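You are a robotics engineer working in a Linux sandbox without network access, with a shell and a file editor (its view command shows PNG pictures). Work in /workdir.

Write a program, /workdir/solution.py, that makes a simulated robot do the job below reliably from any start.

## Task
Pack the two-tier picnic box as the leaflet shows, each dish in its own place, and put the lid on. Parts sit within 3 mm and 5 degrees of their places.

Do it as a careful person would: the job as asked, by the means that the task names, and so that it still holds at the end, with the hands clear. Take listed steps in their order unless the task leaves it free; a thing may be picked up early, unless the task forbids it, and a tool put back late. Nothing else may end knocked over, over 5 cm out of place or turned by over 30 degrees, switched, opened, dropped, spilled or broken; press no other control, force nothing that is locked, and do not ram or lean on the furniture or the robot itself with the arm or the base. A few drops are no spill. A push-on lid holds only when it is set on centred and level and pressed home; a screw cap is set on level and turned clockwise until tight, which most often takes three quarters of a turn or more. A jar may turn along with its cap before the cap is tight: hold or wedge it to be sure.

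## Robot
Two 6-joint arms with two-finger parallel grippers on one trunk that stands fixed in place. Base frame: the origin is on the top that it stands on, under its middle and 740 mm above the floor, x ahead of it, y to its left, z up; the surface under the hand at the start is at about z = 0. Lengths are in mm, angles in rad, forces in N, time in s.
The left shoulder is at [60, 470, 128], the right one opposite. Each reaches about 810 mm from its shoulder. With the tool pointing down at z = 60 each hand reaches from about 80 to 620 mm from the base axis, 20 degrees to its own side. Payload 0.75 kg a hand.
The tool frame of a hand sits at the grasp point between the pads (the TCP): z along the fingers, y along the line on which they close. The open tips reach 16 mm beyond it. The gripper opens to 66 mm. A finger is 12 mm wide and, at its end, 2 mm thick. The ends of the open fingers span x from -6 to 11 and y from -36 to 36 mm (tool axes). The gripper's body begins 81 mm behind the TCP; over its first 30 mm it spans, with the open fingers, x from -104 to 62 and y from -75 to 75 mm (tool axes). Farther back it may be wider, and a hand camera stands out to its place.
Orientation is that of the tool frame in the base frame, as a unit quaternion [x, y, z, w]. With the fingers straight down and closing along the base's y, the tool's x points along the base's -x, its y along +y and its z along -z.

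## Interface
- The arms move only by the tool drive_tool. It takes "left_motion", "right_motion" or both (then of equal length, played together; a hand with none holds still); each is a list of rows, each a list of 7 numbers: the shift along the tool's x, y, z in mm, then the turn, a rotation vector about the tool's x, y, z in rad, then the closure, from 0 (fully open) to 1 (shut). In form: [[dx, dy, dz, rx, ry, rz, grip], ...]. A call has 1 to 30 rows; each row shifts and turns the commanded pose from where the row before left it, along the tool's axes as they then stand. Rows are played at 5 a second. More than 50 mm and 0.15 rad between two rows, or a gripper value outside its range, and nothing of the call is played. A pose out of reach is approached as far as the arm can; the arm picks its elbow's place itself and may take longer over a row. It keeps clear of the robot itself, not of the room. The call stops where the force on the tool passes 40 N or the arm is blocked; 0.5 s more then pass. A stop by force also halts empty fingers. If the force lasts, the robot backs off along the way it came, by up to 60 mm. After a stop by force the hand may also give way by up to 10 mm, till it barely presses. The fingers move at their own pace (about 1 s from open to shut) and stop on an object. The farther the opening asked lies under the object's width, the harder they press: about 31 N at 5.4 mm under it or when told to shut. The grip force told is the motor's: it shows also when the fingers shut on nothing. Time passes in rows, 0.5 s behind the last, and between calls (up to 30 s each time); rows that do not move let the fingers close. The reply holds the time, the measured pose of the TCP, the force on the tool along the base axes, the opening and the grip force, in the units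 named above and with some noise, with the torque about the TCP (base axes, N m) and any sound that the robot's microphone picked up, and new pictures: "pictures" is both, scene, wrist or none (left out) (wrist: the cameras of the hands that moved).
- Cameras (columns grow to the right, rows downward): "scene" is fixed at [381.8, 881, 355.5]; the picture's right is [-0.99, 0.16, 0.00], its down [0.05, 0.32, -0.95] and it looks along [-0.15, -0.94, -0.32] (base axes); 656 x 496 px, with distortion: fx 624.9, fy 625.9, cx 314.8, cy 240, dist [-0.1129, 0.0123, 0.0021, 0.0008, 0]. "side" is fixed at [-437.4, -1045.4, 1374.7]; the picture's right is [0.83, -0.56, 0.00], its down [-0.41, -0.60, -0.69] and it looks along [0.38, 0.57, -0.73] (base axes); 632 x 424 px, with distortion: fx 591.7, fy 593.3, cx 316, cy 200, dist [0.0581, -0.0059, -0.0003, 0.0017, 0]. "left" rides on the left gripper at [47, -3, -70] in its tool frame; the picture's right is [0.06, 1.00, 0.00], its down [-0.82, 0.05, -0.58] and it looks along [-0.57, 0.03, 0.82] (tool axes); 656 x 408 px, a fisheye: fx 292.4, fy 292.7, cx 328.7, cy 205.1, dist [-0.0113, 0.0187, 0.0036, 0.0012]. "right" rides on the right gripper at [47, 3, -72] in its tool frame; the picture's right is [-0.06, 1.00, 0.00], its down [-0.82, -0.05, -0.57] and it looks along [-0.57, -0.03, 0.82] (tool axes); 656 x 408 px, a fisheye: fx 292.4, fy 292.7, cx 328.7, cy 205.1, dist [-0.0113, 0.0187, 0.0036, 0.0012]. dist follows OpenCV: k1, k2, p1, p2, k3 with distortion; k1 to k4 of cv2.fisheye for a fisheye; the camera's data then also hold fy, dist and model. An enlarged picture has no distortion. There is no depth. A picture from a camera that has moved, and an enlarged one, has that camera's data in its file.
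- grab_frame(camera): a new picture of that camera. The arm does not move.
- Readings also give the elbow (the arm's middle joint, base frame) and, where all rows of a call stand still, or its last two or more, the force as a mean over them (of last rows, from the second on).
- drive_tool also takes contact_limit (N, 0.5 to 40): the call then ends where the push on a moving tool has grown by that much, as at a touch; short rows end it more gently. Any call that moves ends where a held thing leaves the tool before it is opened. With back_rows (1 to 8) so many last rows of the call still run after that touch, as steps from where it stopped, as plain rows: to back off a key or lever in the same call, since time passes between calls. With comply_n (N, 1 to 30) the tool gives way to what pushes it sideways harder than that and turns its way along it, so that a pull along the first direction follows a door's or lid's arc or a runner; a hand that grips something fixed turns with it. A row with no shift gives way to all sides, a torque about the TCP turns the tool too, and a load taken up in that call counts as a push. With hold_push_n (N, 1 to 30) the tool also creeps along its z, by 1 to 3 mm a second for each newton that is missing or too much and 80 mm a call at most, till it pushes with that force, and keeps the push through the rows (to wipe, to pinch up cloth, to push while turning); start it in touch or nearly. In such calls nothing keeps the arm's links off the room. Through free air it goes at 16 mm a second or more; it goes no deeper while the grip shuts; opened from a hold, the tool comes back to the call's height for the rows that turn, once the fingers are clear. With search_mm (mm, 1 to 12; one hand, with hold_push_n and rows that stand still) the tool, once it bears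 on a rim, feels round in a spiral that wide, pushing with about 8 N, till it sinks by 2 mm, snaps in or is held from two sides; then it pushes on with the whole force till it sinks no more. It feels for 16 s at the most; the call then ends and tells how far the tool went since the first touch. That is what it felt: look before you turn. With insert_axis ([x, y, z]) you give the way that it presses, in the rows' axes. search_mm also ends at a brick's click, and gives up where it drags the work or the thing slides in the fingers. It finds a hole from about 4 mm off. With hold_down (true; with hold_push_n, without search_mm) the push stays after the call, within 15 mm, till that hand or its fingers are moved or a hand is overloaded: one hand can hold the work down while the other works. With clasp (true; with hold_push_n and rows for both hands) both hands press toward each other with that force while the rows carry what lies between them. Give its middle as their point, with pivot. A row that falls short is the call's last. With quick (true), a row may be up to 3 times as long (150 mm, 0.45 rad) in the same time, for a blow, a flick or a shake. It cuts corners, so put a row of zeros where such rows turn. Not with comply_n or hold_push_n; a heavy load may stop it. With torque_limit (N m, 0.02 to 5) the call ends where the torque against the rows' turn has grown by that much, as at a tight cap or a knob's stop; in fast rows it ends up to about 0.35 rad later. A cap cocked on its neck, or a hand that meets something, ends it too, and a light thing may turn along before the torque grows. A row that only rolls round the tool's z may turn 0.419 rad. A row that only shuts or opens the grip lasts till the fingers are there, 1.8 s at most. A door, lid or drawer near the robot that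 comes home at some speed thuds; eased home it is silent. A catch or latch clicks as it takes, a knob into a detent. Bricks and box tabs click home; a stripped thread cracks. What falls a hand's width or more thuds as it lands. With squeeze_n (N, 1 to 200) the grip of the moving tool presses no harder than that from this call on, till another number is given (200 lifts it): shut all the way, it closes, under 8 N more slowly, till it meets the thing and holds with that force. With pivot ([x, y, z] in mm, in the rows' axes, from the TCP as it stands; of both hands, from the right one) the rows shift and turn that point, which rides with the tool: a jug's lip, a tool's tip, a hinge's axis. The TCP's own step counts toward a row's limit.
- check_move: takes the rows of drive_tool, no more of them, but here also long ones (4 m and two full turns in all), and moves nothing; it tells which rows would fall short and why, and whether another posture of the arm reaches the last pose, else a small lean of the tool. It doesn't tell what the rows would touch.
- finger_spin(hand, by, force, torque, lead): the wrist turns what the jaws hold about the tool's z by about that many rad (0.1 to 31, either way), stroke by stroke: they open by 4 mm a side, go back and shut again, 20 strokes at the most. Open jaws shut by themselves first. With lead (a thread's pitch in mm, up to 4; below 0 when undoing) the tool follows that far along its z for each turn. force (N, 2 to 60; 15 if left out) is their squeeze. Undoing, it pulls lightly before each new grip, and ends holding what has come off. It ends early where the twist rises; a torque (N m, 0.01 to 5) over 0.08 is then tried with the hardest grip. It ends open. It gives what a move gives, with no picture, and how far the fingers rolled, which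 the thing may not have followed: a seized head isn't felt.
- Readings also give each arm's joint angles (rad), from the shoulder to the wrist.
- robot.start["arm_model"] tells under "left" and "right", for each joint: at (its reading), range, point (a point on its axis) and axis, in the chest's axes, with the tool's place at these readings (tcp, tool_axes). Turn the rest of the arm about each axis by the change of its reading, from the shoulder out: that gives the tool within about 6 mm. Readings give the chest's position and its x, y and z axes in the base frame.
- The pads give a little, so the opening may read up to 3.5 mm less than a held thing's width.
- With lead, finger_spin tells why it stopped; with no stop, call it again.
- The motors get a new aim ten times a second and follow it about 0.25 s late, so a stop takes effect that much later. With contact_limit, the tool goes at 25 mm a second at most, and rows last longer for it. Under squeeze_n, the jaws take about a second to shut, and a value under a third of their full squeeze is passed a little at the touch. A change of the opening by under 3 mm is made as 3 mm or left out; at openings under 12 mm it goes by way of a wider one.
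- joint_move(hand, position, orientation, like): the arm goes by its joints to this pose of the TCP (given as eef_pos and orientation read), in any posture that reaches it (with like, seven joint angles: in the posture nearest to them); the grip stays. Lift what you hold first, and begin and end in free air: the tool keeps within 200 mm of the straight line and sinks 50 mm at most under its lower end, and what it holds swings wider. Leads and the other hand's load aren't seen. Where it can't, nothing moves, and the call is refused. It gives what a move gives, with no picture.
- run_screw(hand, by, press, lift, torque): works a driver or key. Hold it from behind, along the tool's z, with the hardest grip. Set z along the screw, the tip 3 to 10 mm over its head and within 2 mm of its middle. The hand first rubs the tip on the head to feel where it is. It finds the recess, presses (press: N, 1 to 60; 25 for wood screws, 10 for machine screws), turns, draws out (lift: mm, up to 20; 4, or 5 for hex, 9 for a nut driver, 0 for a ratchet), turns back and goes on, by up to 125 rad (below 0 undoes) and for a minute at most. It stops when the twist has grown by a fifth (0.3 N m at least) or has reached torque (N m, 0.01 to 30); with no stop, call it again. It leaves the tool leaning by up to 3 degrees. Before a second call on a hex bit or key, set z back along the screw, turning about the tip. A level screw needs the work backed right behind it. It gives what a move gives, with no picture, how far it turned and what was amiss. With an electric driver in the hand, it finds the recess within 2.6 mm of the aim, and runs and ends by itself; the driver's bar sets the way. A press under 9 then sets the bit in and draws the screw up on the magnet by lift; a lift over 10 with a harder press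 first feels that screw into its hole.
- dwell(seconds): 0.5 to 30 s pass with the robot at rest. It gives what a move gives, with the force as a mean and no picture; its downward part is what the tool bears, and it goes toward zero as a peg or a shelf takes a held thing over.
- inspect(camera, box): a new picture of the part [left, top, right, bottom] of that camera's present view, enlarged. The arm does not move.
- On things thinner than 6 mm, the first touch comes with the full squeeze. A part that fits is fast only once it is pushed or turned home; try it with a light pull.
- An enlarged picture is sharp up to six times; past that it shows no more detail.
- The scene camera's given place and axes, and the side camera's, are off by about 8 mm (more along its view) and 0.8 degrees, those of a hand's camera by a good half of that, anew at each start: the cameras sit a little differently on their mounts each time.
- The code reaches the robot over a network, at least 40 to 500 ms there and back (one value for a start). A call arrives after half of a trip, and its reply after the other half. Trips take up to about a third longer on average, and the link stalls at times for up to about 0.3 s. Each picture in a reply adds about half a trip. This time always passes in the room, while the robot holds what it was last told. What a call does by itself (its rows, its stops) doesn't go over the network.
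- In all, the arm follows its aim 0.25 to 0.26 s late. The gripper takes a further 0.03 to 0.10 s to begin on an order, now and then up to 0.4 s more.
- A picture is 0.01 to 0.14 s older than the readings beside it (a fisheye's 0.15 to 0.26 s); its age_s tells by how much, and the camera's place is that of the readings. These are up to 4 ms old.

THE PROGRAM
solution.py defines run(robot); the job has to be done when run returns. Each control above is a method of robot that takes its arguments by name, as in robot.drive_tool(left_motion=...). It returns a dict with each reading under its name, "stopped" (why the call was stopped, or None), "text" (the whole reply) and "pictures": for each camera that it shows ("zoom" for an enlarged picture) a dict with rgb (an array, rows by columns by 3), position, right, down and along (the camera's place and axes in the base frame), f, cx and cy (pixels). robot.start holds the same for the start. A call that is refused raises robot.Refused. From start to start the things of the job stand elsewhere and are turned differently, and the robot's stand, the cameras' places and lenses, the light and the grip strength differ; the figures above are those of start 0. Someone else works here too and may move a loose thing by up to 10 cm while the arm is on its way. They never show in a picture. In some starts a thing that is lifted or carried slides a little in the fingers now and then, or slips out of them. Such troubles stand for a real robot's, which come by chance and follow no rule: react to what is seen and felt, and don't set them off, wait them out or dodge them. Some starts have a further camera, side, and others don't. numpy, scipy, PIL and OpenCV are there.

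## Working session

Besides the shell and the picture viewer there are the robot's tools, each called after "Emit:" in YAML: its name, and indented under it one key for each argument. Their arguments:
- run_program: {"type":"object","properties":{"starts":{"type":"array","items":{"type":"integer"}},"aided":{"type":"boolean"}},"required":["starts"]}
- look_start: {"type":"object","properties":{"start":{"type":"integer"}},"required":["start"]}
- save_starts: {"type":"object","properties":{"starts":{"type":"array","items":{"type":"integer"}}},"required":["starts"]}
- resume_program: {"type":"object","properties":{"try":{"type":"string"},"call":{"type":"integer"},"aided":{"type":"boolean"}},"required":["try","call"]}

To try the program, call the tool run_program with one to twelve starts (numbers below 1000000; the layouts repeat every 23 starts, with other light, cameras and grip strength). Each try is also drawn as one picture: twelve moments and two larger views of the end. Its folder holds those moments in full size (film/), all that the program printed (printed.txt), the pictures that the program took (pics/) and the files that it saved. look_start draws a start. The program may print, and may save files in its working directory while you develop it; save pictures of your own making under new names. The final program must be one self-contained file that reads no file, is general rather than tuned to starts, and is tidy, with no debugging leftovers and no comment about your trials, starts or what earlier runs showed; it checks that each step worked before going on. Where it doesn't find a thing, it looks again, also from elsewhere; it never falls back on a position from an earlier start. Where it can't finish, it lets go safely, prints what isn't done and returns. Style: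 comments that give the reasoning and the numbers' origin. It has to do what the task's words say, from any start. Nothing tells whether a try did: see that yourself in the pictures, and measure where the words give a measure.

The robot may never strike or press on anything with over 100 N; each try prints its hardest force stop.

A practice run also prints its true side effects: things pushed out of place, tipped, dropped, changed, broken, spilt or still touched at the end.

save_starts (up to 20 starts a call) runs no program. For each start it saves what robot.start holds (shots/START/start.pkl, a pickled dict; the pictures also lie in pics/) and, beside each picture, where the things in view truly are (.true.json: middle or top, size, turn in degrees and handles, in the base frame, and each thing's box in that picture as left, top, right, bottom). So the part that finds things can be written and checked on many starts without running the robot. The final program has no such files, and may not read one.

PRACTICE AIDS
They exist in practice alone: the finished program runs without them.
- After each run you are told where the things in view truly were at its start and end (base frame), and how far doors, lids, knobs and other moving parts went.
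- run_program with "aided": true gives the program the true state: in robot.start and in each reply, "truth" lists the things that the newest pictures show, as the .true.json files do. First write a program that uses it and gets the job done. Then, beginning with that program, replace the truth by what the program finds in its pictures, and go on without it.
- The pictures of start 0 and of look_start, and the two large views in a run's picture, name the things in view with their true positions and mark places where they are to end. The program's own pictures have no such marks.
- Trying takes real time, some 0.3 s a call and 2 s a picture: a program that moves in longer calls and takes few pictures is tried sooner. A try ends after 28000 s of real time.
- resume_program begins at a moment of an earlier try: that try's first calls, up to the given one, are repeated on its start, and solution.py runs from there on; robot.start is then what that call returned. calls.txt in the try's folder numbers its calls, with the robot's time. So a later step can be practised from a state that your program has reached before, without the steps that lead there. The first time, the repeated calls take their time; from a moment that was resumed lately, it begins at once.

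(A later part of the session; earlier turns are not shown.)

```bash
cd /workdir && cat src/30_arm* src/40_fit*
```

```text
# ---------------------------------------------------------------------------
# Arms
# ---------------------------------------------------------------------------

JOINTS = [0, 1, 3, 4, 5, 6]     # the third of the seven listed joints is rigid
# The two links add up to 606 mm; the robot calls the arm stretched near 602.
REACH = 594.0
WRIST_TO_TCP = 199.7
PICTURE_SIZE = (656, 408)

# A finger is a wedge. Per cross-section, measured in the other hand's pictures:
# z, least x, greatest x and thickness, in the tool's frame.
FINGER_SECTIONS = np.array([(16, -1.5, 9.5, 2), (-36, -22, 21, 25.5), (-47, -28, 29, 28), (-60, -26, 26, 28)])
FINGER = np.array([(x, y, z) for z, *xs, thick in FINGER_SECTIONS for x in xs for y in (0, thick)])
# The fingers' rail and the gripper's body with its cameras, as blocks in the tool's frame.
HAND_BLOCKS = [np.array([(x, y, z) for x in xs for y in (-half, half) for z in zs])
               for xs, half, zs in (((-25, 25), 80, (-70, -110)), ((-115, 62), 25, (-76, -200)))]
NEAR_TCP = np.array([(-15, 0, 10), (15, 0, 10)])
PAD_X = 3.5     # the pads' middle lies this far toward the camera from the TCP


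def fingers(opening):
    """The corners of both fingers in the tool's frame."""
    return [(FINGER + (0, opening / 2, 0)) * (1, side, 1) for side in (-1, 1)]


class Arm:
    """One arm: its true pose, and moves that make up for the joints' friction."""

    def __init__(self, robot, side):
        self.robot, self.side = robot, side
        self.sign = 1 if side == "left" else -1
        model = robot.start["arm_model"][side]
        chest = np.array([0, 0, round(robot.start["chest position"][2])])
        self.zero = np.array(model["at"])[JOINTS]
        self.limits = np.array(model["range"])[JOINTS]
        self.points = np.array(model["point"])[JOINTS] + chest
        self.axes = unit(np.array(model["axis"])[JOINTS])
        self.tool_at_zero = shift(*(model["tcp"] + chest))
        self.tool_at_zero[:3, :3] = Rotation.from_matrix(np.array(model["tool_axes"]).T).as_matrix()
        self.shoulder = self.points[1]
        # What calibration finds: true minus read joint angles, and how the
        # camera truly sits against its stated place.
        self.offsets = np.zeros(6)
        self.mount = np.eye(4)
        self.gains = np.ones(3)
        self.closure = 0.0
        self.held = None                # the pose of what it holds, in the tool's frame
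        self.direction = np.zeros(6)    # which way each joint moved last
        self.drift = np.zeros(6)        # the part of its lag that lag() does not foresee
        self.take_in(robot.start)
        self.command = self.read
        self.last_view = self.view_of(robot.start["pictures"][side])

    # -- kinematics ---------------------------------------------------------

    def forward(self, q):
        """The tool's pose at the joint angles q, and its Jacobian."""
        T, axes, points = np.eye(4), [], []
        for axis, point, angle in zip(self.axes, self.points, q - self.zero):
            axes.append(T[:3, :3] @ axis)
            points.append(apply(T, point))
            joint = pose(turn=axis * angle)
            joint[:3, 3] = point - joint[:3, :3] @ point
            T = T @ joint
        T = T @ self.tool_at_zero
        axes = np.array(axes)
        return T, np.vstack([np.cross(axes, T[:3, 3] - np.array(points)).T, axes.T])

    def inverse(self, T, q):
        """The joint angles nearest to q that give the pose T."""
        for _ in range(40):
            now, jacobian = self.forward(q)
            error = np.r_[T[:3, 3] - now[:3, 3], twist(T @ inv(now))[3:]]
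            if np.abs(error[:3]).max() < 0.01 and np.abs(error[3:]).max() < 5e-5:
                return q
            step = np.linalg.solve(jacobian, error)
            q = q + step * min(1, 0.3 / np.abs(step).max())
        raise Trouble(f"the {self.side} arm cannot reach {T[:3, 3].round()}")

    def stretch(self, T):
        """Shoulder-to-wrist distance with the tool at T."""
        return np.linalg.norm(apply(T, (0, 0, -WRIST_TO_TCP)) - self.shoulder)

    def roll(self, T):
        """About how far the wrist is rolled from its middle with the tool at T."""
        out = apply(T, (0, 0, -WRIST_TO_TCP)) - self.shoulder
        return wrap(np.arctan2(T[1, 1], T[0, 1]) - np.pi / 2 - np.arctan2(out[1], out[0]))

    def joints_for(self, T):
        """The joint angles for the pose T in the arm's usual posture, or None if there are none."""
        if self.stretch(T) > REACH:
            return None
        try:
            q = wrap(self.inverse(T, self.zero))
        except Trouble:
            return None
        return q if np.all((q > self.limits[:, 0] + 0.15) & (q < self.limits[:, 1] - 0.15)) else None

    def within_reach(self, T):
        """T, with the tool tilted toward the shoulder as far as the arm needs to get there."""
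        axis = unit(np.cross(T[:3, 3] - self.shoulder, (0, 0, 1)))
        for angle in np.arange(0, 60, 2) * DEG:
            tilted = T.copy()
            tilted[:3, :3] = pose(turn=axis * angle)[:3, :3] @ T[:3, :3]
            if self.stretch(tilted) < REACH - 2:
                break
        return tilted

    def take_in(self, reply):
        self.reply = reply
        self.read = shift(*reply[self.side + "_eef_pos"])
        self.read[:3, :3] = Rotation.from_quat(reply[self.side + "_orientation"]).as_matrix()
        # The pose is stated more finely than the joint angles are.
        self.q = self.inverse(self.read, np.array(reply[self.side + "_joint angles"])[JOINTS])
        self.width = reply[self.side + "_gripper_width"]

    @property
    def tool(self):
        """Where the tool truly is."""
        return self.forward(self.q + self.offsets)[0]

    def true_camera(self, q, stated, offsets, mount):
        return self.forward(q + offsets)[0] @ inv(self.forward(q)[0]) @ stated @ mount

    # -- moving -------------------------------------------------------------

    def lag(self, q, direction):
        """How far each joint's command lies from where the joint comes to rest.

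        Measured on moves through free air: a joint sticks within a band about
        its command, which at the shoulder grows with the arm's lever.
        """
        wrist = apply(self.forward(q)[0], (0, 0, -WRIST_TO_TCP))
        lever = np.linalg.norm((wrist - self.shoulder)[:2])
        middle = np.array([0, -0.048 * lever, -10, 0, 0, 0])
        band = np.array([2, 0.042 * lever, 7, 2.5, 2.5, 2.5])
        return (middle + direction * band) / 1000

    def ask(self, name, **arguments):
        try:
            return getattr(self.robot, name)(**arguments)
        except self.robot.Refused as refusal:
            raise Trouble(f"{name} was refused: {refusal}") from refusal

    def call(self, name, **arguments):
        self.take_in(self.ask(name, **arguments))
        return self.reply

    def meets_body(self, T):
        """Whether the robot, to keep the hand off its own body, would halt it on its way down to T."""
        command = self.forward(self.joints_for(T) - self.offsets)[0]
        above, beyond = shift(z=80) @ command, shift(x=-4, z=-4) @ command      # with a margin toward the mast
        rows = [[*twist(inv(A) @ B).tolist(), self.closure] for A, B in ((self.command, above), (above, beyond))]
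        return "robot's body" in self.ask("check_move", **{self.side + "_motion": rows})["text"]

    def synchronise(self, T):
        """Go to T by the joints: this sets the commanded pose, to which rows add up."""
        self.call("joint_move", hand=self.side, position=T[:3, 3].tolist(),
                  orientation=Rotation.from_matrix(T[:3, :3]).as_quat().tolist())
        self.command = T

    def play(self, commands, rest=0, **options):
        """Drive through these commanded poses, one row each where the limits allow."""
        rows = []
        for target in commands:
            step = twist(inv(self.command) @ target)
            count = int(max(np.linalg.norm(step[:3]) / 49, np.linalg.norm(step[3:]) / 0.147)) + 1
            start = self.command
            for i in range(count):
                end = between(start, target, (i + 1) / count)
                rows.append([*twist(inv(self.command) @ end).tolist(), self.closure])
                self.command = end
        rows += [[0.0] * 6 + [self.closure]] * rest
        for first in range(0, len(rows), 30):
            reply = self.call("drive_tool", **{self.side + "_motion": rows[first:first + 30]}, **options)
            if reply["stopped"] or "short by" in reply["text"]:
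                if "commanded pose is now the measured one" in (reply["stopped"] or ""):
                    self.command = self.read
                else:
                    self.synchronise(self.read)
                self.direction[:] = 0
                raise Trouble(f"the {self.side} arm was stopped: {reply['stopped'] or 'out of reach'}")

    def move(self, *goals, pace=25.0, rest=1, free=True, start=None, **options):
        """Move the true tool along straight lines through the goals, pace mm a row.

        With free=False the tool may bear on something, so what it falls short
        by is not taken for friction.
        """
        here = self.tool if start is None else start
        path = []
        for goal in goals:
            step = twist(inv(here) @ goal)
            count = int(max(np.linalg.norm(step[:3]), 250 * np.linalg.norm(step[3:])) / pace) + 1
            path += [between(here, goal, (i + 1) / count) for i in range(count)]
            here = goal
        q = self.q if start is None else self.inverse(start, self.q + self.offsets) - self.offsets
        turned_at, direction, commands = q.copy(), self.direction.copy(), []
        for T in path:
            q = self.inverse(T, q + self.offsets) - self.offsets
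            if np.any(q < self.limits[:, 0] + 0.05) or np.any(q > self.limits[:, 1] - 0.05):
                raise Trouble(f"a joint of the {self.side} arm would meet its limit")
            # A joint is sent across its band only for more than about half a millimetre.
            moved = np.abs(q - turned_at) > 0.0012
            direction[moved] = np.sign(q - turned_at)[moved]
            turned_at[moved] = q[moved]
            commands.append(self.forward(q + self.lag(q, direction) + self.drift)[0])
        self.direction = direction
        self.play(commands, rest, **options)
        if free:
            # The aim scatters by about a millimetre, so one move's miss counts only in part.
            self.drift += 0.4 * (self.inverse(self.command, q) - self.q - self.lag(self.q, direction) - self.drift)

    def travel(self, goal, height, pace=40.0):
        """Go up to the height, across, and down to the goal."""
        start, end = (self.within_reach(raised(T, height)) for T in (self.tool, goal))
        postures = [self.joints_for(T) for T in (start, end)]
        if any(q is None for q in postures):
            raise Trouble(f"the {self.side} arm has no way to {goal[:3, 3].round()}")
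        # Halfway the hand is turned as the joints would have it, so that the
        # wrist rolls round the side on which it can.
        halfway = self.forward(np.mean(postures, 0))[0]
        halfway[:3, 3] = (start[:3, 3] + end[:3, 3]) / 2
        # The arm trails its command and would cut the corners without a rest.
        self.move(start, start, self.within_reach(halfway), end, end, goal, pace=pace, rest=2)

    def miss(self, goal, points=NEAR_TCP):
        """How far these points of the tool are off at most, sideways and in height."""
        error = apply(goal, points) - apply(self.tool, points)
        return np.hypot(error[:, 0], error[:, 1]).max(), np.abs(error[:, 2]).max()

    def settle(self, goal, side, height, points=NEAR_TCP):
        """Correct the tool's pose until the readings put it that near to the goal."""
        for _ in range(6):
            if np.all(np.array(self.miss(goal, points)) < (side, height)):
                break
            self.move(goal)
        else: note("      unsettled", np.round(self.miss(goal, points), 1).tolist())  #D

    def grip(self, opening, force=None):
        """Set the fingers to an opening in mm; 0 shuts them with this force."""
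        self.closure = float(np.clip(1 - opening / 66, 0, 1))
        self.play([], rest=4, **({} if force is None else {"squeeze_n": force}))

    def holds(self, kind):
        """Whether the fingers, told to shut, rest on something as wide as this thing."""
        # The pads give by up to 2 mm, and soft food by a quarter of its width.
        return self.closure == 1 and 0.75 * kind.width - 2 < self.width < kind.width + 3

    def still_holds(self, kind):
        self.grip(0)    # if the thing has gone, the fingers now shut
        return self.holds(kind)

    def hide_in(self, view):
        """Mark what this hand covers in the other hand's view."""
        for part in fingers(self.width) + HAND_BLOCKS:
            view.cover(apply(self.tool, part))

    def look(self):
        picture = self.ask("grab_frame", camera=self.side)["pictures"][self.side]
        self.last_view = self.view_of(picture)
        return self.last_view

    def look_closely(self, points):
        """An enlarged picture of the part of the view in which these points lie."""
        # The camera rides with the tool, so the last wide picture tells where they will show.
        pixels = self.last_view.pixels(apply(self.last_view.tool @ inv(self.tool), points))
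        low, high = np.maximum(pixels.min(0) - 8, 0), np.minimum(pixels.max(0) + 8, PICTURE_SIZE)
        reply = self.ask("inspect", camera=self.side, box=[int(edge) for edge in (*low, *high)])
        return self.view_of(reply["pictures"]["zoom"])

    def view_of(self, picture):
        stated = stated_pose(picture)
        view = View(picture, self.true_camera(self.q, stated, self.offsets, self.mount), self.gains)
        view.q, view.stated, view.tool = self.q, stated, self.tool
        for finger in fingers(self.width):
            view.cover(apply(self.tool, finger), 7)
        return view


# ---------------------------------------------------------------------------
# Fitting a thing's edges to pictures
# ---------------------------------------------------------------------------

class Edges:
    """Points on a thing's edges, in its own frame.

    along is each edge's direction, and upward points across it to the side on
    which the cue (a function of the colours) is the higher, by at least step.
    """

    def __init__(self, points, along, upward, cue, step):
        self.points = np.array(points, float).reshape(-1, 3)
        self.along = np.broadcast_to(along, self.points.shape)
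        self.upward = np.broadcast_to(upward, self.points.shape)
        self.cue, self.step = cue, step

    def find(self, view, T, reach):
        """Seek the edges within reach pixels of where they would show with the thing at T.

        Returns the pixels found, the edges' normals in the picture, and for each
        point whether it is in view and whether an edge was found for it.
        """
        expected = view.pixels(apply(T, self.points))
        tangent = unit(view.pixels(apply(T, self.points + 0.1 * self.along)) - expected)
        normal = tangent[:, ::-1] * (1, -1)
        uphill = view.pixels(apply(T, self.points + 0.1 * self.upward)) - expected
        normal *= np.sign(np.sum(uphill * normal, 1))[:, None]
        offsets = np.arange(-reach - 1.5, reach + 1.51, 0.5)
        across = expected[:, None] + offsets[None, :, None] * normal[:, None]
        profile = view.sample(view.cue(self.cue), across)
        rise = profile[:, 4:] - profile[:, :-4]
        offsets = offsets[2:-2]
        # Of two edges that are alike, the nearer is the likelier.
        best = np.argmax((rise * (1 - 0.4 * (offsets / reach) ** 2))[:, 1:-1], 1) + 1
        each = np.arange(len(best))
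        for _ in range(2):
            best = np.clip(best + np.argmax(rise[each[:, None], best[:, None] + (-1, 0, 1)], 1) - 1,
                           1, len(offsets) - 2)
        before, peak, after = (rise[each, best + k] for k in (-1, 0, 1))
        vertex = 0.5 * (before - after) / np.minimum(before - 2 * peak + after, -1e-6)
        found = expected + (offsets[best] + 0.5 * np.clip(vertex, -1, 1))[:, None] * normal
        in_view = view.sees(expected)
        return found, normal, in_view, in_view & view.sees(found) & (peak > self.step)


def rectangle(length, width, z, cue, step, inward=1):
    """A level rectangle with points 4 mm apart, which leave out its corners."""
    points, along, upward = [], [], []
    for axis, size, other in ((0, length, width), (1, width, length)):
        for side in (-1, 1):
            for place in np.arange(-size / 2 + 3, size / 2 - 2.9, 4):
                points.append(np.eye(3)[axis] * place + np.eye(3)[1 - axis] * side * other / 2 + (0, 0, z))
                along.append(np.eye(3)[axis])
                upward.append(-np.eye(3)[1 - axis] * side * inward)
    return Edges(points, along, upward, cue, step)


def arc(radius, z, centre, angles):
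    """Points on a level circle, its direction there, and the way to its middle."""
    out = np.stack([np.cos(angles), np.sin(angles), 0 * angles], 1)
    return out * radius + (*centre, z), np.cross((0, 0, 1), out), -out


def circle(radius, z, cue, step, centre=(0, 0), count=48):
    return Edges(*arc(radius, z, centre, np.linspace(0, 2 * np.pi, count, endpoint=False)), cue, step)


def line(start, end, upward, cue, step, spacing=3):
    count = int(np.linalg.norm(np.subtract(end, start)) / spacing) + 1
    return Edges(np.linspace(start, end, count), unit(np.subtract(end, start)), upward, cue, step)


def slab(eye, size, bottom, cue, step):
    """The outline of a block: the edges between a face that shows and one that does not."""
    half = np.array(size) / 2
    middle = np.array([0, 0, bottom + half[2]])
    edges = []
    for axis, a, b in ((0, 1, 2), (1, 2, 0), (2, 0, 1)):
        for side_a in (-1, 1):
            for side_b in (-1, 1):
                if (side_a * (eye - middle)[a] > half[a]) != (side_b * (eye - middle)[b] > half[b]):
                    out = side_a * np.eye(3)[a] + side_b * np.eye(3)[b]
                    run = np.eye(3)[axis] * (half[axis] - 1)
                    # Short edges get their points closer together, so that they count.
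                    edges.append(line(middle + out * half - run, middle + out * half + run, -out,
                                      cue, step, np.clip(half[axis] / 10, 1, 4)))
    return edges


@dataclass
class Fit:
    pose: np.ndarray
    count: int          # edge points that agree with the pose
    share: float        # of those in view
    covariance: np.ndarray  # of the pose, along and about the thing's axes


BLOOM = 0.3     # pixels by which blur makes bright parts look larger
# How far a guess may be off, along and about a thing's own axes.
ON_A_LEVEL = (20, 20, 0.4, 1e-3, 1e-3, 0.3)
ANYHOW = (20, 20, 20, 0.3, 0.3, 0.3)


def fit(views, model, guess, doubt, slack=5.0):
    """Refine a thing's pose until its edges lie on those in the pictures.

    model(eye) lists the edges as seen from a point of the thing's frame. They
    are sought within slack mm at first, and then ever more narrowly.
    """
    T, doubt = guess, np.r_[doubt, BLOOM]     # how much bloom there truly is, is a seventh unknown
    sizes = [0.01] * 3 + [1e-4] * 3
    nudges = [pose(d[:3], d[3:]) for d in np.diag(sizes)]
    for narrowing in (1, 0.65, 0.4, 0.25, 0.15, 0.1):
        sets = []
        for view in views:
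            eye = apply(inv(T), view.pose[:3, 3])
            for edges in model(eye):
                pixels_per_mm = view.focal[0] / np.linalg.norm(edges.points - eye, axis=1).mean()
                reach = max(slack * narrowing * pixels_per_mm, 2.5 * view.grain)
                each = np.ones(len(edges.points))
                sets.append((view, edges.points, *edges.find(view, T, reach), each * reach, each * view.grain))
        in_view, usable, reach, grain = (np.concatenate([s[k] for s in sets]) for k in (4, 5, 6, 7))

        def misses(T):
            return np.concatenate([np.sum((found - view.pixels(apply(T, points))) * normal, 1)
                                   for view, points, found, normal, *_ in sets]) + BLOOM

        miss = misses(T)
        slopes = np.stack([(miss - misses(T @ nudge)) / size for nudge, size in zip(nudges, sizes)]
                          + [np.ones(len(miss))], 1)
        so_far, step = np.r_[twist(inv(guess) @ T), 0], np.zeros(7)
        for divisor in (1, 2, 3, 3):
            scale = np.maximum(reach / divisor, 1.5 * grain)
            weight = usable / (1 + ((miss - slopes @ step) / scale) ** 2) ** 2 / grain ** 2
            normal_matrix = slopes.T @ (slopes * weight[:, None]) + np.diag(doubt ** -2)
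            step = np.linalg.solve(normal_matrix, slopes.T @ (weight * miss) - so_far / doubt ** 2)
        T = T @ pose(step[:3], step[3:6])
    count = int(np.sum(usable & (np.abs(miss - slopes @ step) < 0.52 * reach)))
    return Fit(T, count, count / max(in_view.sum(), 1), inv(normal_matrix)[:6, :6])


def search(view, kind, z, centre, half, count=1, step=2.0):
    """The likeliest poses of a thing that stands on the level z, best first.

    kind.pattern(mean) scores all places at once, from 0 to 1. mean(cue, points)
    gives it the cue's mean over these points of the thing's top.
    """
    border, size = int(kind.radius / step) + 9, 2 * int(half / step) + 1
    ticks = step * (np.arange(size + 2 * border) - border - size // 2)
    x, y = np.meshgrid(centre[0] + ticks, centre[1] + ticks, indexing="ij")
    pixels = view.pixels(np.stack([x, y, np.full_like(x, z + kind.top)], -1))
    seen = view.sees(pixels)
    plans = {}

    def mean(cue, points, yaw):
        if cue not in plans:
            plans[cue] = np.float32([view.sample(view.cue(cue), pixels) * seen, seen])
        total = np.zeros((2, size, size), np.float32)
        for i, j in np.rint(points @ spin(yaw)[:2, :2].T / step).astype(int) + border:
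            total += plans[cue][:, i:i + size, j:j + size]
        return np.where(total[1] > len(points) / 2, total[0] / np.maximum(total[1], 1), np.nan)

    scores = np.nan_to_num([kind.pattern(lambda cue, points: mean(cue, points, yaw)) for yaw in kind.yaws])
    score, turn = np.max(scores, 0), np.argmax(scores, 0)
    x, y = x[border:-border, border:-border], y[border:-border, border:-border]
    places = []
    while len(places) < count and score.max() > kind.least_score:
        i = np.unravel_index(score.argmax(), score.shape)
        places.append(flat(x[i], y[i], z, kind.yaws[turn[i]]))
        score[np.hypot(x - x[i], y - y[i]) < 24] = 0
    return places


def find(view, kind, z, centre, half, count=2):
    """The fits of all such things that show near a place on the level z."""
    fits = [fit([view], kind.edges, guess, ON_A_LEVEL) for guess in search(view, kind, z, centre, half, count=count)]
    return [found for found in fits if kind.accepts(found)]


def ring(inner, outer, centre=(0, 0), count=40):
    """Points spread evenly over a ring, each a golden angle on from the last."""
    radius, angle = np.sqrt(np.linspace(inner ** 2, outer ** 2, count)), 2.39996 * np.arange(count)
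    return np.stack([radius * np.cos(angle), radius * np.sin(angle)], 1) + centre


def patch(u, v, half_u, half_v, counts=(3, 3)):
    return np.array([(u + a, v + b) for a in np.linspace(-half_u, half_u, counts[0])
                     for b in np.linspace(-half_v, half_v, counts[1])])


def frame(size, outside):
    """Points round a rectangle, this far outside it."""
    return rectangle(size[0] + 2 * outside, size[1] + 2 * outside, 0, None, None).points[::4, :2]
```

```bash
cd /workdir && cat src/50_things*
```

```text
# ---------------------------------------------------------------------------
# Colour cues
# ---------------------------------------------------------------------------

def ramp(value, low, high):
    return np.clip((value - low) / (high - low), 0, 1)


def hue(r, g, b):
    """In degrees: red is 0, yellow 60 and green 120."""
    return np.degrees(np.arctan2(np.sqrt(3) * (g - b), 2 * r - g - b))


def saturation(r, g, b):
    high = np.maximum(np.maximum(r, g), b)
    return (high - np.minimum(np.minimum(r, g), b)) / (high + 8)


def shade(least_hue, most_hue, least_saturation):
    """A cue that is 1 on these hues and falls to 0 within 8 degrees, or as the colour pales."""
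    def cue(r, g, b):
        h = hue(r, g, b)
        return (ramp(h, least_hue - 8, least_hue) * ramp(h, most_hue + 8, most_hue)
                * ramp(saturation(r, g, b), least_saturation / 2, least_saturation))
    return cue


def redness(r, g, b):
    return r - (g + b) / 2


def greenness(r, g, b):
    return g - (r + b) / 2


def goldness(r, g, b):
    return g - b


def yellowness(r, g, b):
    return (r + g) / 2 - b


def brightness(r, g, b):
    return (r + g) / 2


def darkness(r, g, b):
    return -g


def blackness(r, g, b):
    return -r


is_orange, is_gold = shade(19, 34, 0.35), shade(40, 62, 0.12)
is_bean_green, is_green = shade(85, 105, 0.45), shade(85, 135, 0.18)


def is_red(r, g, b):
    return shade(-8, 8, 0.2)(r, g, b) * ramp(r - g, 12, 30)


def is_maroon(r, g, b):
    return shade(-15, 5, 0.28)(r, g, b) * ramp(saturation(r, g, b), 0.72, 0.6) * ramp(r, 200, 165)


def is_pale(r, g, b):
    return ramp(r, 140, 180) * ramp(np.abs(r - g), 35, 20)


# ---------------------------------------------------------------------------
# The things. Each has its origin in the middle of its underside and its length
# along x. Sizes were measured in enlarged pictures.
# ---------------------------------------------------------------------------

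INNER = (186.0, 146.0)
OUTER = (196.0, 156.0)
FOOT = 6    # how deep the red tier and the lid sink into the tier below


class Kind:
    """What the program knows of a kind of thing.

    body lists upright columns that enclose it: x, y, half length, half width,
    a radius by which that rectangle is grown, and the height.
    """
    yaws = [0.0]        # turns under which it is sought
    least_score = 0.3   # of its pattern
    least_share = 0.7   # of its edge points in view that have to be found
    least_count = 15
    # How it is held: the turns that leave it the same, the width between the
    # pads, the squeeze, the tips' depths under its top, and the tool's leans.
    turns = np.array([0, 180]) * DEG
    spots = [(0, 0)]
    squeeze = 200       # no limit
    level = 0           # the height at which it waits
    number = 1
    play = (4, 4, 4, 0.04, 0.04, 0.02)      # how far it may have shifted in the fingers
    is_round = is_cover = False

    def accepts(self, found):
        return found.share >= self.least_share and found.count >= self.least_count

    def locate(self, view, guess):
        """Its fit in a close view in which it should stand at about the guess, or None."""
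        fits = [fit([view], self.edges, self.like(T, guess), ON_A_LEVEL)
                for T in search(view, self, guess[2, 3], guess[:2, 3], 20)]
        fits = [found for found in fits if self.accepts(found)]
        # Reflections can spoil its pattern; then nearly all its edges have to tell.
        found = fit([view], self.edges, guess, ON_A_LEVEL)
        if found.share > 0.8 and self.accepts(found):
            fits.append(found)
        return max(fits, key=lambda found: found.count, default=None)

    def like(self, T, other):
        """Its pose T, turned by one of its symmetries to be most like the other pose."""
        return min((T @ spin(turn) for turn in self.turns), key=lambda S: abs(wrap(yaw_of(S) - yaw_of(other))))

    def angle_between(self, T, other):
        """The angle between two of its poses, apart from what its symmetry allows."""
        error = twist(inv(other) @ self.like(T, other))[3:]
        return np.linalg.norm(error[:2] if self.is_round else error)

    def highest_corner(self, T, goal):
        """How far it stands above its goal at most, when at T."""
        return apply(inv(goal) @ T, self.corners()[::2])[:, 2].max()

    def corners(self):
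        """The corners of a block that encloses it; every second one is on its underside."""
        body = np.array(self.body, float)
        half = np.max(np.abs(body[:, :2]) + body[:, 2:4] + body[:, 4:5], 0)
        return np.array([(x, y, z) for x in (-half[0], half[0]) for y in (-half[1], half[1])
                         for z in (0, body[:, 5].max())])


class Dish(Kind):
    turns = np.arange(-180, 180, 7.5) * DEG
    is_round = True
    leans = np.arange(-10, 31, 5) * DEG
    squeeze = 4         # well under the 7 N that dent soft food
    # Between flat pads a thing can slide along them and swing, but hardly move otherwise.
    play = (4, 1, 1, 0.01, 0.03, 0.05)
    squash = (1, 1, 1)  # its size between the pads over its own size

    def held_edges(self, eye):
        edges = self.edges(eye)
        for each in edges:
            each.points *= self.squash
        return edges


class Tier(Kind):
    radius = 126
    yaws = np.arange(-180, 0, 4) * DEG
    least_share = 0.8
    width, depths, leans = 5, [34], [0]
    spots = [(0, -75.5), (0, 75.5)]     # the middles of the long walls
    is_cover = True

    def __init__(self, name, floor, top, red_inside):
        self.name, self.floor, self.top, self.red_inside = name, floor, top, red_inside
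        self.body = [wall for side in (-1, 1)
                     for wall in ((side * 95.5, 0, 2.5, 78, 0, top), (0, side * 75.5, 98, 2.5, 0, top))]

    def pattern(self, mean):
        if self.red_inside:
            return mean(is_red, frame(INNER, -4)) - mean(is_red, frame(INNER, 3))
        return mean(is_red, frame(INNER, 2.5)) - mean(is_red, frame(INNER, -5))

    def edges(self, eye):
        # The rim's inner edge always parts red from black. A black outside is lost in reflections.
        if self.red_inside:
            return [rectangle(*INNER, self.top, redness, 12)]
        return ([rectangle(*np.subtract(INNER, 0.6), self.top, redness, 12, -1)]
                + slab(eye, (*np.subtract(OUTER, 0.3), self.top - FOOT), FOOT, redness, 12))


class Cup(Dish):
    top, radius, least_count = 34, 26, 30
    body = [(0, 0, 0, 0, radius, top)]
    width, depths, squash = 52, [10, 13, 16], (1, 0.97, 1)

    def __init__(self, name, filling, cue, fill=(23.9, 28)):
        self.name, self.filling, self.cue = name, filling, cue
        self.fill = fill    # the radius and the height of the filling's edge

    def pattern(self, mean):
        if self.filling is is_pale:     # as pale as the table may be, so the green cup has to tell
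            return mean(is_pale, ring(0, 20)) * np.sqrt(mean(is_green, ring(23, 27)))
        return mean(self.filling, ring(0, 22)) * (1 - mean(self.filling, ring(27, 34))) ** 2

    def edges(self, eye):
        """The filling's outline: its own edge, or the rim where that hides it."""
        edges = circle(*self.fill, self.cue, 10)
        at_rim = edges.points + (eye - edges.points) * (self.top - self.fill[1]) / (eye[2] - self.fill[1])
        hidden = np.hypot(at_rim[:, 0], at_rim[:, 1]) > 25.6
        edges.points[hidden] = circle(25.6, self.top, None, None).points[hidden]
        return [edges]


class Roll(Dish):
    name, top, radius = "sushi roll", 28, 18
    least_score, least_share = 0.1, 0.4
    body = [(0, 0, 0, 0, radius, top)]
    width, depths, squash = 36, [8, 11, 14], (1.04, 0.9, 1.04)
    level, number = 4, 4    # they wait on the tray

    def pattern(self, mean):
        rice = mean(brightness, ring(11, 15))
        filling = mean(yellowness, ring(0, 8)) - np.abs(mean(yellowness, ring(11, 15)))
        return (ramp(filling, 0, 50) * ramp(rice, 110, 160) * ramp(mean(is_green, ring(0, 9)), 0, 0.08)
                * ramp(1 - mean(brightness, ring(16.5, 19)) / rice, 0, 0.3))

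    def edges(self, eye):
        return [circle(16.7, self.top, brightness, 10)]


def outline_of(profile, eye):
    """The two corners of a convex profile at which it turns away from the eye, in the profile's plane."""
    sight, to_middle = profile - eye, profile.mean(0) - eye
    angle = np.arctan2(to_middle[0] * sight[:, 1] - to_middle[1] * sight[:, 0], sight @ to_middle)
    return profile[[angle.argmin(), angle.argmax()]]


class Barrel(Dish):
    name, top, radius = "rice barrel", 31, 26
    yaws = np.arange(-90, 90, 7.5) * DEG
    least_score, least_share = 0.15, 0.5
    body = [(0, 0, 18, 8, 8, top)]
    width, depths, turns = 32, [14, 17], Kind.turns
    level, number, is_round = 4, 3, False
    band = 9.2      # half the width of the strip of nori

    def __init__(self):
        # The cross-section is a square with well-rounded corners.
        angle = np.linspace(0, 2 * np.pi, 240, endpoint=False)
        out = np.stack([np.cos(angle), np.sin(angle)], 1)
        self.profile = (out / np.sum(np.abs(out) ** 3, 1, keepdims=True) ** (1 / 3)) * 16.5 + (0, 16)

    def pattern(self, mean):
        nori = np.max([mean(brightness, patch(0, v, 7, 4)) for v in (-9, 0, 9)], 0)
        rice = np.min([mean(brightness, patch(u, v, 3.5, 4)) for u in (-17, 17) for v in (-6, 6)], 0)
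        coloured = mean(saturation, patch(0, 0, 20, 9, (5, 3)))
        return ramp(1 - nori / rice, 0, 0.8) * ramp(coloured, 0.3, 0.2) * ramp(rice, 110, 160)

    def edges(self, eye):
        profile = self.profile[::6]
        tangent = unit(np.roll(profile, -1, 0) - np.roll(profile, 1, 0))
        facing = np.sum(unit(eye[1:] - profile) * tangent[:, ::-1] * (1, -1), 1) > 0.35
        edges = [Edges(np.insert(profile[facing], 0, side * self.band, 1), np.insert(tangent[facing], 0, 0, 1),
                       (side, 0, 0), brightness, 12) for side in (-1, 1)]
        # The nori's outline shows on the white tray, that of the rice on the black floor.
        for y, z in outline_of(self.profile, eye[1:]):
            out = np.array([0, y, z - 16])
            edges.append(line((-8, y, z), (8, y, z), out, brightness, 12, 2))
            edges += [line((side * 11.5, y, z), (side * 15.5, y, z), -out, brightness, 25, 2) for side in (-1, 1)]
        return edges


class Divider(Kind):
    top, thickness = 38, 4
    yaws = np.arange(-180, 0, 2) * DEG
    least_score, least_share = 0.25, 0.6
    width, depths, leans = thickness, [15], np.array([0, 10, 20]) * DEG
    level = 6               # in the rack
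    play = (4, 1, 3, 0.01, 0.05, 0.01)
    # The first is beside the notch, and clear of the divider that crosses there.
    # The others, like the leans, are for when the robot's mast is in the way.
    spots = [(-24, 0), (-46, 0), (-68, 0)]

    def __init__(self, name, length, colour, cue):
        self.name, self.length, self.colour, self.cue = name, length, colour, cue
        self.radius = length / 2
        self.body = [(0, 0, length / 2, self.thickness / 2, 0, self.top)]

    def pattern(self, mean):
        end = self.length / 2
        along = [mean(self.colour, patch(u, 0, half, 0, (8, 1))) for u, half in ((9 - end, 7), (0, end - 20), (end - 9, 7))]
        past = [mean(self.colour, patch(u, 0, 4, 0, (4, 1))) for u in (-end - 7, end + 7)]
        beside = [mean(self.colour, patch(0, v, end, 0, (16, 1))) for v in (-5, 5)]
        return np.prod(along, 0) * (1 - np.min(past, 0)) * (1 - 0.5 * np.max(past, 0)) * (1 - 0.8 * np.min(beside, 0))

    def edges(self, eye):
        return slab(eye, (self.length, self.thickness, self.top), 0, self.cue, 8)

    def ends(self, eye):
        return [line((x, -1, self.top), (x, 1, self.top), (-x, 0, 0), self.cue, 15, 0.5)
                for x in (-self.length / 2, self.length / 2)]

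    def locate(self, view, guess):
        # The hand sees it end-on; then only the far end tells where it stands lengthwise.
        found = fit([view], self.edges, guess, (1e-3, 20, 1e-3, 1e-5, 1e-5, 0.3))
        by_end = fit([view], self.ends, found.pose, (20, 1e-3, 1e-3, 1e-5, 1e-5, 1e-5), slack=10)
        if by_end.count >= 3:
            found.pose = by_end.pose
        return found if self.accepts(found) else None


class Lid(Kind):
    name, top, radius = "lid", 18, 126
    yaws = np.arange(-180, 0, 3) * DEG
    least_score, least_share = 0.13, 0.6
    body = [(0, 0, 98, 78, 0, top), (0, 0, 22, 5, 0, 42)]
    width, depths, leans = 10, [-5], np.arange(0, 21, 5) * DEG     # held by its handle, down to 5 mm over the plate
    is_cover = True
    flowers = [(-51, 31.2), (51, -31.2)]

    def pattern(self, mean):
        score = 1
        for centre in self.flowers:
            petals = mean(brightness, ring(8, 17, centre))
            score = (score * np.sqrt(ramp(1 - mean(brightness, ring(24, 30, centre)) / petals, 0, 0.6))
                     * np.sqrt(ramp(mean(redness, ring(0, 5, centre)) - mean(redness, ring(8, 17, centre)), 0, 60)))
        return score * ramp(mean(saturation, frame(OUTER, -10)), 0.3, 0.2)

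    def edges(self, eye):
        edges = slab(eye, (*OUTER, self.top - FOOT), FOOT, blackness, 10)
        for centre, first in zip(self.flowers, (0, 180)):
            petals = [arc(8.6, self.top, centre + 12 * np.array([np.cos(angle), np.sin(angle)]),
                          angle + np.linspace(-70, 70, 7) * DEG) for angle in (first + 72 * np.arange(5)) * DEG]
            edges += [Edges(*np.concatenate(petals, 1), yellowness, 15),
                      circle(5.3, self.top, darkness, 10, centre=centre, count=16)]
        return edges


BLACK, RED = Tier("black tier", 5, 52, True), Tier("red tier", 11, 58, False)
LONG_GOLD = Divider("long gold divider", 185, is_gold, goldness)
SHORT_GOLD = Divider("short gold divider", 145, is_gold, goldness)
GREEN = Divider("green divider", 185, is_green, greenness)
POTATO = Cup("potato salad cup", is_pale, lambda r, g, b: r - 0.8 * g)
CARROT = Cup("carrot salad cup", is_orange, lambda r, g, b: r - b)
BLACK_BEAN = Cup("black bean cup", is_maroon, darkness, (24.9, 31))
GREEN_BEAN = Cup("green bean cup", is_bean_green, lambda r, g, b: g - r)
ROLL, BARREL, LID = Roll(), Barrel(), Lid()
```

```bash
cd /workdir && cat src/60_calibrate* src/70_plan* src/90_run*
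```

```text
# ---------------------------------------------------------------------------
# Calibration
# ---------------------------------------------------------------------------

CAMERA_IN_TOOL = (47, 0, -72)


def aim_camera(target, heading, distance, dip, lean=0.0, cant=0.0):
    """The tool's pose that has the camera this far from the target, looking down by dip."""
    T = hand(heading, lean, cant)
    sight = np.array([np.cos(heading) * np.cos(dip), np.sin(heading) * np.cos(dip), -np.sin(dip)])
    return shift(*(np.array(target) - distance * sight - apply(T, CAMERA_IN_TOOL))) @ T


# Heading (toward the other arm), distance, dip, lean and cant of the views. The
# turns and leans are what tells the joints' errors apart.
CALIBRATION_VIEWS = [(0, 210, 62, 0, 0), (-25, 190, 58, 5, 15), (45, 170, 60, 0, -10),
                     (90, 200, 58, 15, 0), (130, 210, 58, 0, -15), (90, 170, 70, -8, 12),
                     (60, 250, 48, 25, 0), (30, 190, 72, -10, 10)]
# How far off the joints' zeros (rad) and the camera's mount (mm, rad) tend to be:
# the 2 to 6 degrees by which the tool is misread come from the wrist.
CALIBRATION_DOUBT = np.array([0.02, 0.01, 0.01, 0.05, 0.05, 0.05, 4, 4, 7, 0.008, 0.008, 0.008])


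def solve_calibration(arms, sightings):
    """Fit the arms' errors so that all sightings (arm, view, fit) show the tier in one place.

    Returns that place and how badly the sightings disagree, in standard deviations.
    """
    # Edges are found to about 0.3 pixels; 0.2 mm and 0.5 mrad stay unexplained in any case.
    floor = np.diag([0.2] * 3 + [5e-4] * 3) ** 2
    weights = [np.linalg.cholesky(inv(0.3 ** 2 * f.covariance + floor)).T for _, _, f in sightings]
    in_camera = [inv(view.pose) @ f.pose for _, view, f in sightings]

    def unpack(x):
        errors = x[3:].reshape(len(arms), -1) * CALIBRATION_DOUBT
        return flat(x[0], x[1], 0, x[2]), {arm: (e[:6], pose(e[6:9], e[9:])) for arm, e in zip(arms, errors)}

    def misses(x):
        tier, errors = unpack(x)
        return np.concatenate([x[3:]] + [
            weight @ twist(inv(arm.true_camera(view.q, view.stated, *errors[arm]) @ seen) @ tier)
            for (arm, view, _), weight, seen in zip(sightings, weights, in_camera)])

    first = sightings[0][2].pose
    solution = least_squares(misses, np.r_[first[:2, 3], yaw_of(first), np.zeros(12 * len(arms))],
                             x_scale="jac")
    tier, errors = unpack(solution.x)
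    for arm in arms:
        arm.offsets, arm.mount = errors[arm]
    return tier, solution.fun[12 * len(arms):].std()


def sight_tier(arm, centre):
    """Picture the empty black tier, at about this centre, from several sides; returns the sightings."""
    sightings = []
    for heading, distance, dip, lean, cant in CALIBRATION_VIEWS:
        T = aim_camera((*centre, BLACK.top), -arm.sign * heading * DEG, distance, dip * DEG,
                       lean * DEG, -arm.sign * cant * DEG)
        if arm.joints_for(T) is None:
            continue
        arm.move(T, rest=2)
        view = arm.look()
        for guess in search(view, BLACK, 0, centre, 140):
            found = fit([view], BLACK.edges, guess, ANYHOW, slack=15)
            if found.count > 70 and found.share > 0.85:
                sightings.append((arm, view, found))
                # Until it is calibrated, a camera misplaces things by up to 40 mm.
                if np.linalg.norm(found.pose[:2, 3] - centre) > 50:
                    centre = found.pose[:2, 3]
    return sightings

# ---------------------------------------------------------------------------
# Choosing a grasp
# ---------------------------------------------------------------------------

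# The robot's mast and the arms' feet, as columns in the base frame.
ROBOT_BODY = [(0, 0, 0, 0, 58, 45)] + [
    (60, side * 470, 0, 0, radius, top) for side in (-1, 1) for radius, top in ((115, 25), (75, 190))]
# The leaflet stands this far behind the box's middle and leans back by this much.
LEAFLET_BEHIND, LEAFLET_LEAN, LEAFLET_HALF_WIDTH = 150, 25 * DEG, 260


def hand_points(opening):
    """Points that outline the fingers and the gripper's body, in the tool's frame."""
    heights = np.r_[np.arange(16, -30, -2.5), np.arange(-30, -61, -6)]
    low, high, thick = (np.interp(-heights, -FINGER_SECTIONS[:, 0], FINGER_SECTIONS[:, k]) for k in (1, 2, 3))
    finger = [np.stack([x, side * (opening / 2 + y), heights], 1)
              for side in (-1, 1) for x in (low, (low + high) / 2, high) for y in (0 * thick, thick)]
    rail = [(x, y, -70) for x in (-25, 25) for y in np.linspace(-80, 80, 9)]
    cameras = [(x, y, z) for x, z in ((62, -70), (-104, -81), (-125, -105), (-125, -155)) for y in (-25, 0, 25)]
    return np.vstack([*finger, rail, cameras])


def gaps_to(points, T, body):
    """How far these points are from the columns of a body that stands at T."""
    x, y, z = np.moveaxis(apply(inv(T), points), -1, 0)
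    gaps = []
    for cx, cy, half_x, half_y, radius, top in body:
        dx, dy, dz = np.abs(x - cx) - half_x, np.abs(y - cy) - half_y, z - top
        beside = np.hypot(np.maximum(dx, 0), np.maximum(dy, 0)) + np.minimum(np.maximum(dx, dy), 0) - radius
        gaps.append(np.hypot(np.maximum(beside, 0), np.maximum(dz, 0)) + np.minimum(np.maximum(beside, dz), 0))
    return np.min(gaps, 0)


@dataclass
class Site:
    """Where a thing is taken from or put, and what stands round it as (kind, pose)."""
    pose: np.ndarray
    around: list
    lift: float         # how far the thing has to rise there to be clear of all that
    leaflet_x: float

    def clearances(self, tools, opening):
        """For each pose of the tool, the least gap to anything but the thing itself.

        All obstacles are upright, so the way straight down to there is no tighter.
        """
        points = np.array([apply(T, hand_points(opening)) for T in tools])
        leaflet = ((self.leaflet_x - points[..., 0]) * np.cos(LEAFLET_LEAN) + points[..., 2] * np.sin(LEAFLET_LEAN)
                   - 10)    # its place is known no better than this
        gaps = [np.maximum(leaflet, np.abs(points[..., 1]) - LEAFLET_HALF_WIDTH),
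                gaps_to(points, np.eye(4), ROBOT_BODY)]
        gaps += [gaps_to(points, T, kind.body) for kind, T in self.around if apart(T, self.pose) < kind.radius + 200]
        return np.min(gaps, (0, 2))

    def best_turn(self, arm, kind, grasp, wanted):
        """The cost, the thing's pose and the gap for the best way round to hold it here.

        wanted is the gap that counts as comfortable.
        """
        poses = [self.pose @ spin(turn) for turn in kind.turns]
        poses = [T for T in poses if abs(arm.roll(T @ grasp)) < 2.6
                 and arm.stretch(shift(z=self.lift) @ T @ grasp) < REACH - 4]
        if not poses:
            return np.inf, None, None
        tools = [T @ grasp for T in poses]
        gaps = self.clearances(tools, kind.width)
        # A tight gap costs most; then a wrist rolled far, and an arm folded tight or stretched.
        costs = [12 * np.exp(-3 * gap / wanted) + (arm.roll(T) / 1.5) ** 2
                 + (max(260 - arm.stretch(T), 0) / 70) ** 2 + (max(arm.stretch(T) - 560, 0) / 30) ** 2
                 for T, gap in zip(tools, gaps)]
        for i in np.argsort(costs):
            if gaps[i] > -1 and arm.joints_for(tools[i]) is not None:
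                return costs[i], poses[i], gaps[i]
        return np.inf, None, None


@dataclass
class Plan:
    cost: float
    grasp: np.ndarray       # the tool's pose in the thing's frame
    start: np.ndarray       # the thing's poses, turned so that the grasp suits them
    goal: np.ndarray
    openings: list          # of the fingers there
    lifts: list             # how far the thing has to rise there to be clear


def plan_carry(arm, kind, start, goal):
    """The grasp that leaves the fingers most room at both sites."""
    plans = []
    for spot in kind.spots:
        for lean in kind.leans:
            for depth in kind.depths:
                # The pads' middle line meets the spot halfway down the part that they hold.
                tips = shift(spot[0] + np.tan(lean) * abs(depth) / 2, spot[1], kind.top - depth)
                grasp = tips @ hand(0, lean) @ shift(-PAD_X, 0, -FINGER_SECTIONS[0, 0])
                costs, poses, gaps = zip(goal.best_turn(arm, kind, grasp, 6), start.best_turn(arm, kind, grasp, 12))
                if np.isfinite(sum(costs)):
                    # The fingers open by half of the room that they have.
                    openings = [kind.width + np.clip(gap, 4, 18) for gap in gaps[::-1]]
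                    # An upright, deep grasp near the thing's middle holds it best.
                    cost = sum(costs) + (lean / 0.35) ** 2 + 0.2 * (max(kind.depths) - depth) + 0.04 * abs(spot[0])
                    plans.append(Plan(cost, grasp, *poses[::-1], openings, [start.lift, goal.lift]))
                    plans[-1].dbg = (spot[0], round(lean / DEG), depth, np.round(gaps, 1))  #D
    for plan in sorted(plans, key=lambda plan: plan.cost):
        if not arm.meets_body(plan.start @ plan.grasp):
            return plan
    raise Trouble(f"the {arm.side} arm has no grasp that takes it to its place")


# The leaflet's steps: each tier's contents and what then covers them. A thing has its
# x, y and turn in its tier's frame, in which x runs to the robot's right and y away from it.
LEAFLET = [([(LONG_GOLD, 0, 0, 0), (SHORT_GOLD, 0, 0, 90), (POTATO, -47.5, 37.5, 0), (CARROT, 47.5, 37.5, 0),
             (BLACK_BEAN, -47.5, -37.5, 0), (GREEN_BEAN, 47.5, -37.5, 0)], RED),
           ([(GREEN, 0, 0, 0), (BARREL, 58, -37.5, 90), (BARREL, 0, -37.5, 90), (BARREL, -58, -37.5, 90),
             (ROLL, 66, 37.5, 0), (ROLL, 22, 37.5, 0), (ROLL, -22, 37.5, 0), (ROLL, -66, 37.5, 0)], LID)]


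def run(robot):
    packer = Packer(robot)
    packer.start0 = robot.start; PACKER[:] = [packer]  #D
    try:
        packer.calibrate()
        packer.take_stock()
        save_state(packer, "ready")  #D
        for contents, cover in LEAFLET:
            for kind, x, y, turn in contents:
                packer.pack(kind, flat(x, y, packer.tier.floor, turn * DEG))
            packer.check_dishes(cover)
            packer.pack(cover, shift(z=packer.tier.top - FOOT))
        print("The box is packed and its lid is on.")
    except Trouble as trouble:
        print(f"Not done: {trouble}. Still to pack: {', '.join(kind.name for kind in packer.to_pack)}.")
    for arm in packer.arms:
        with suppress(Trouble):
            packer.park(arm)
```

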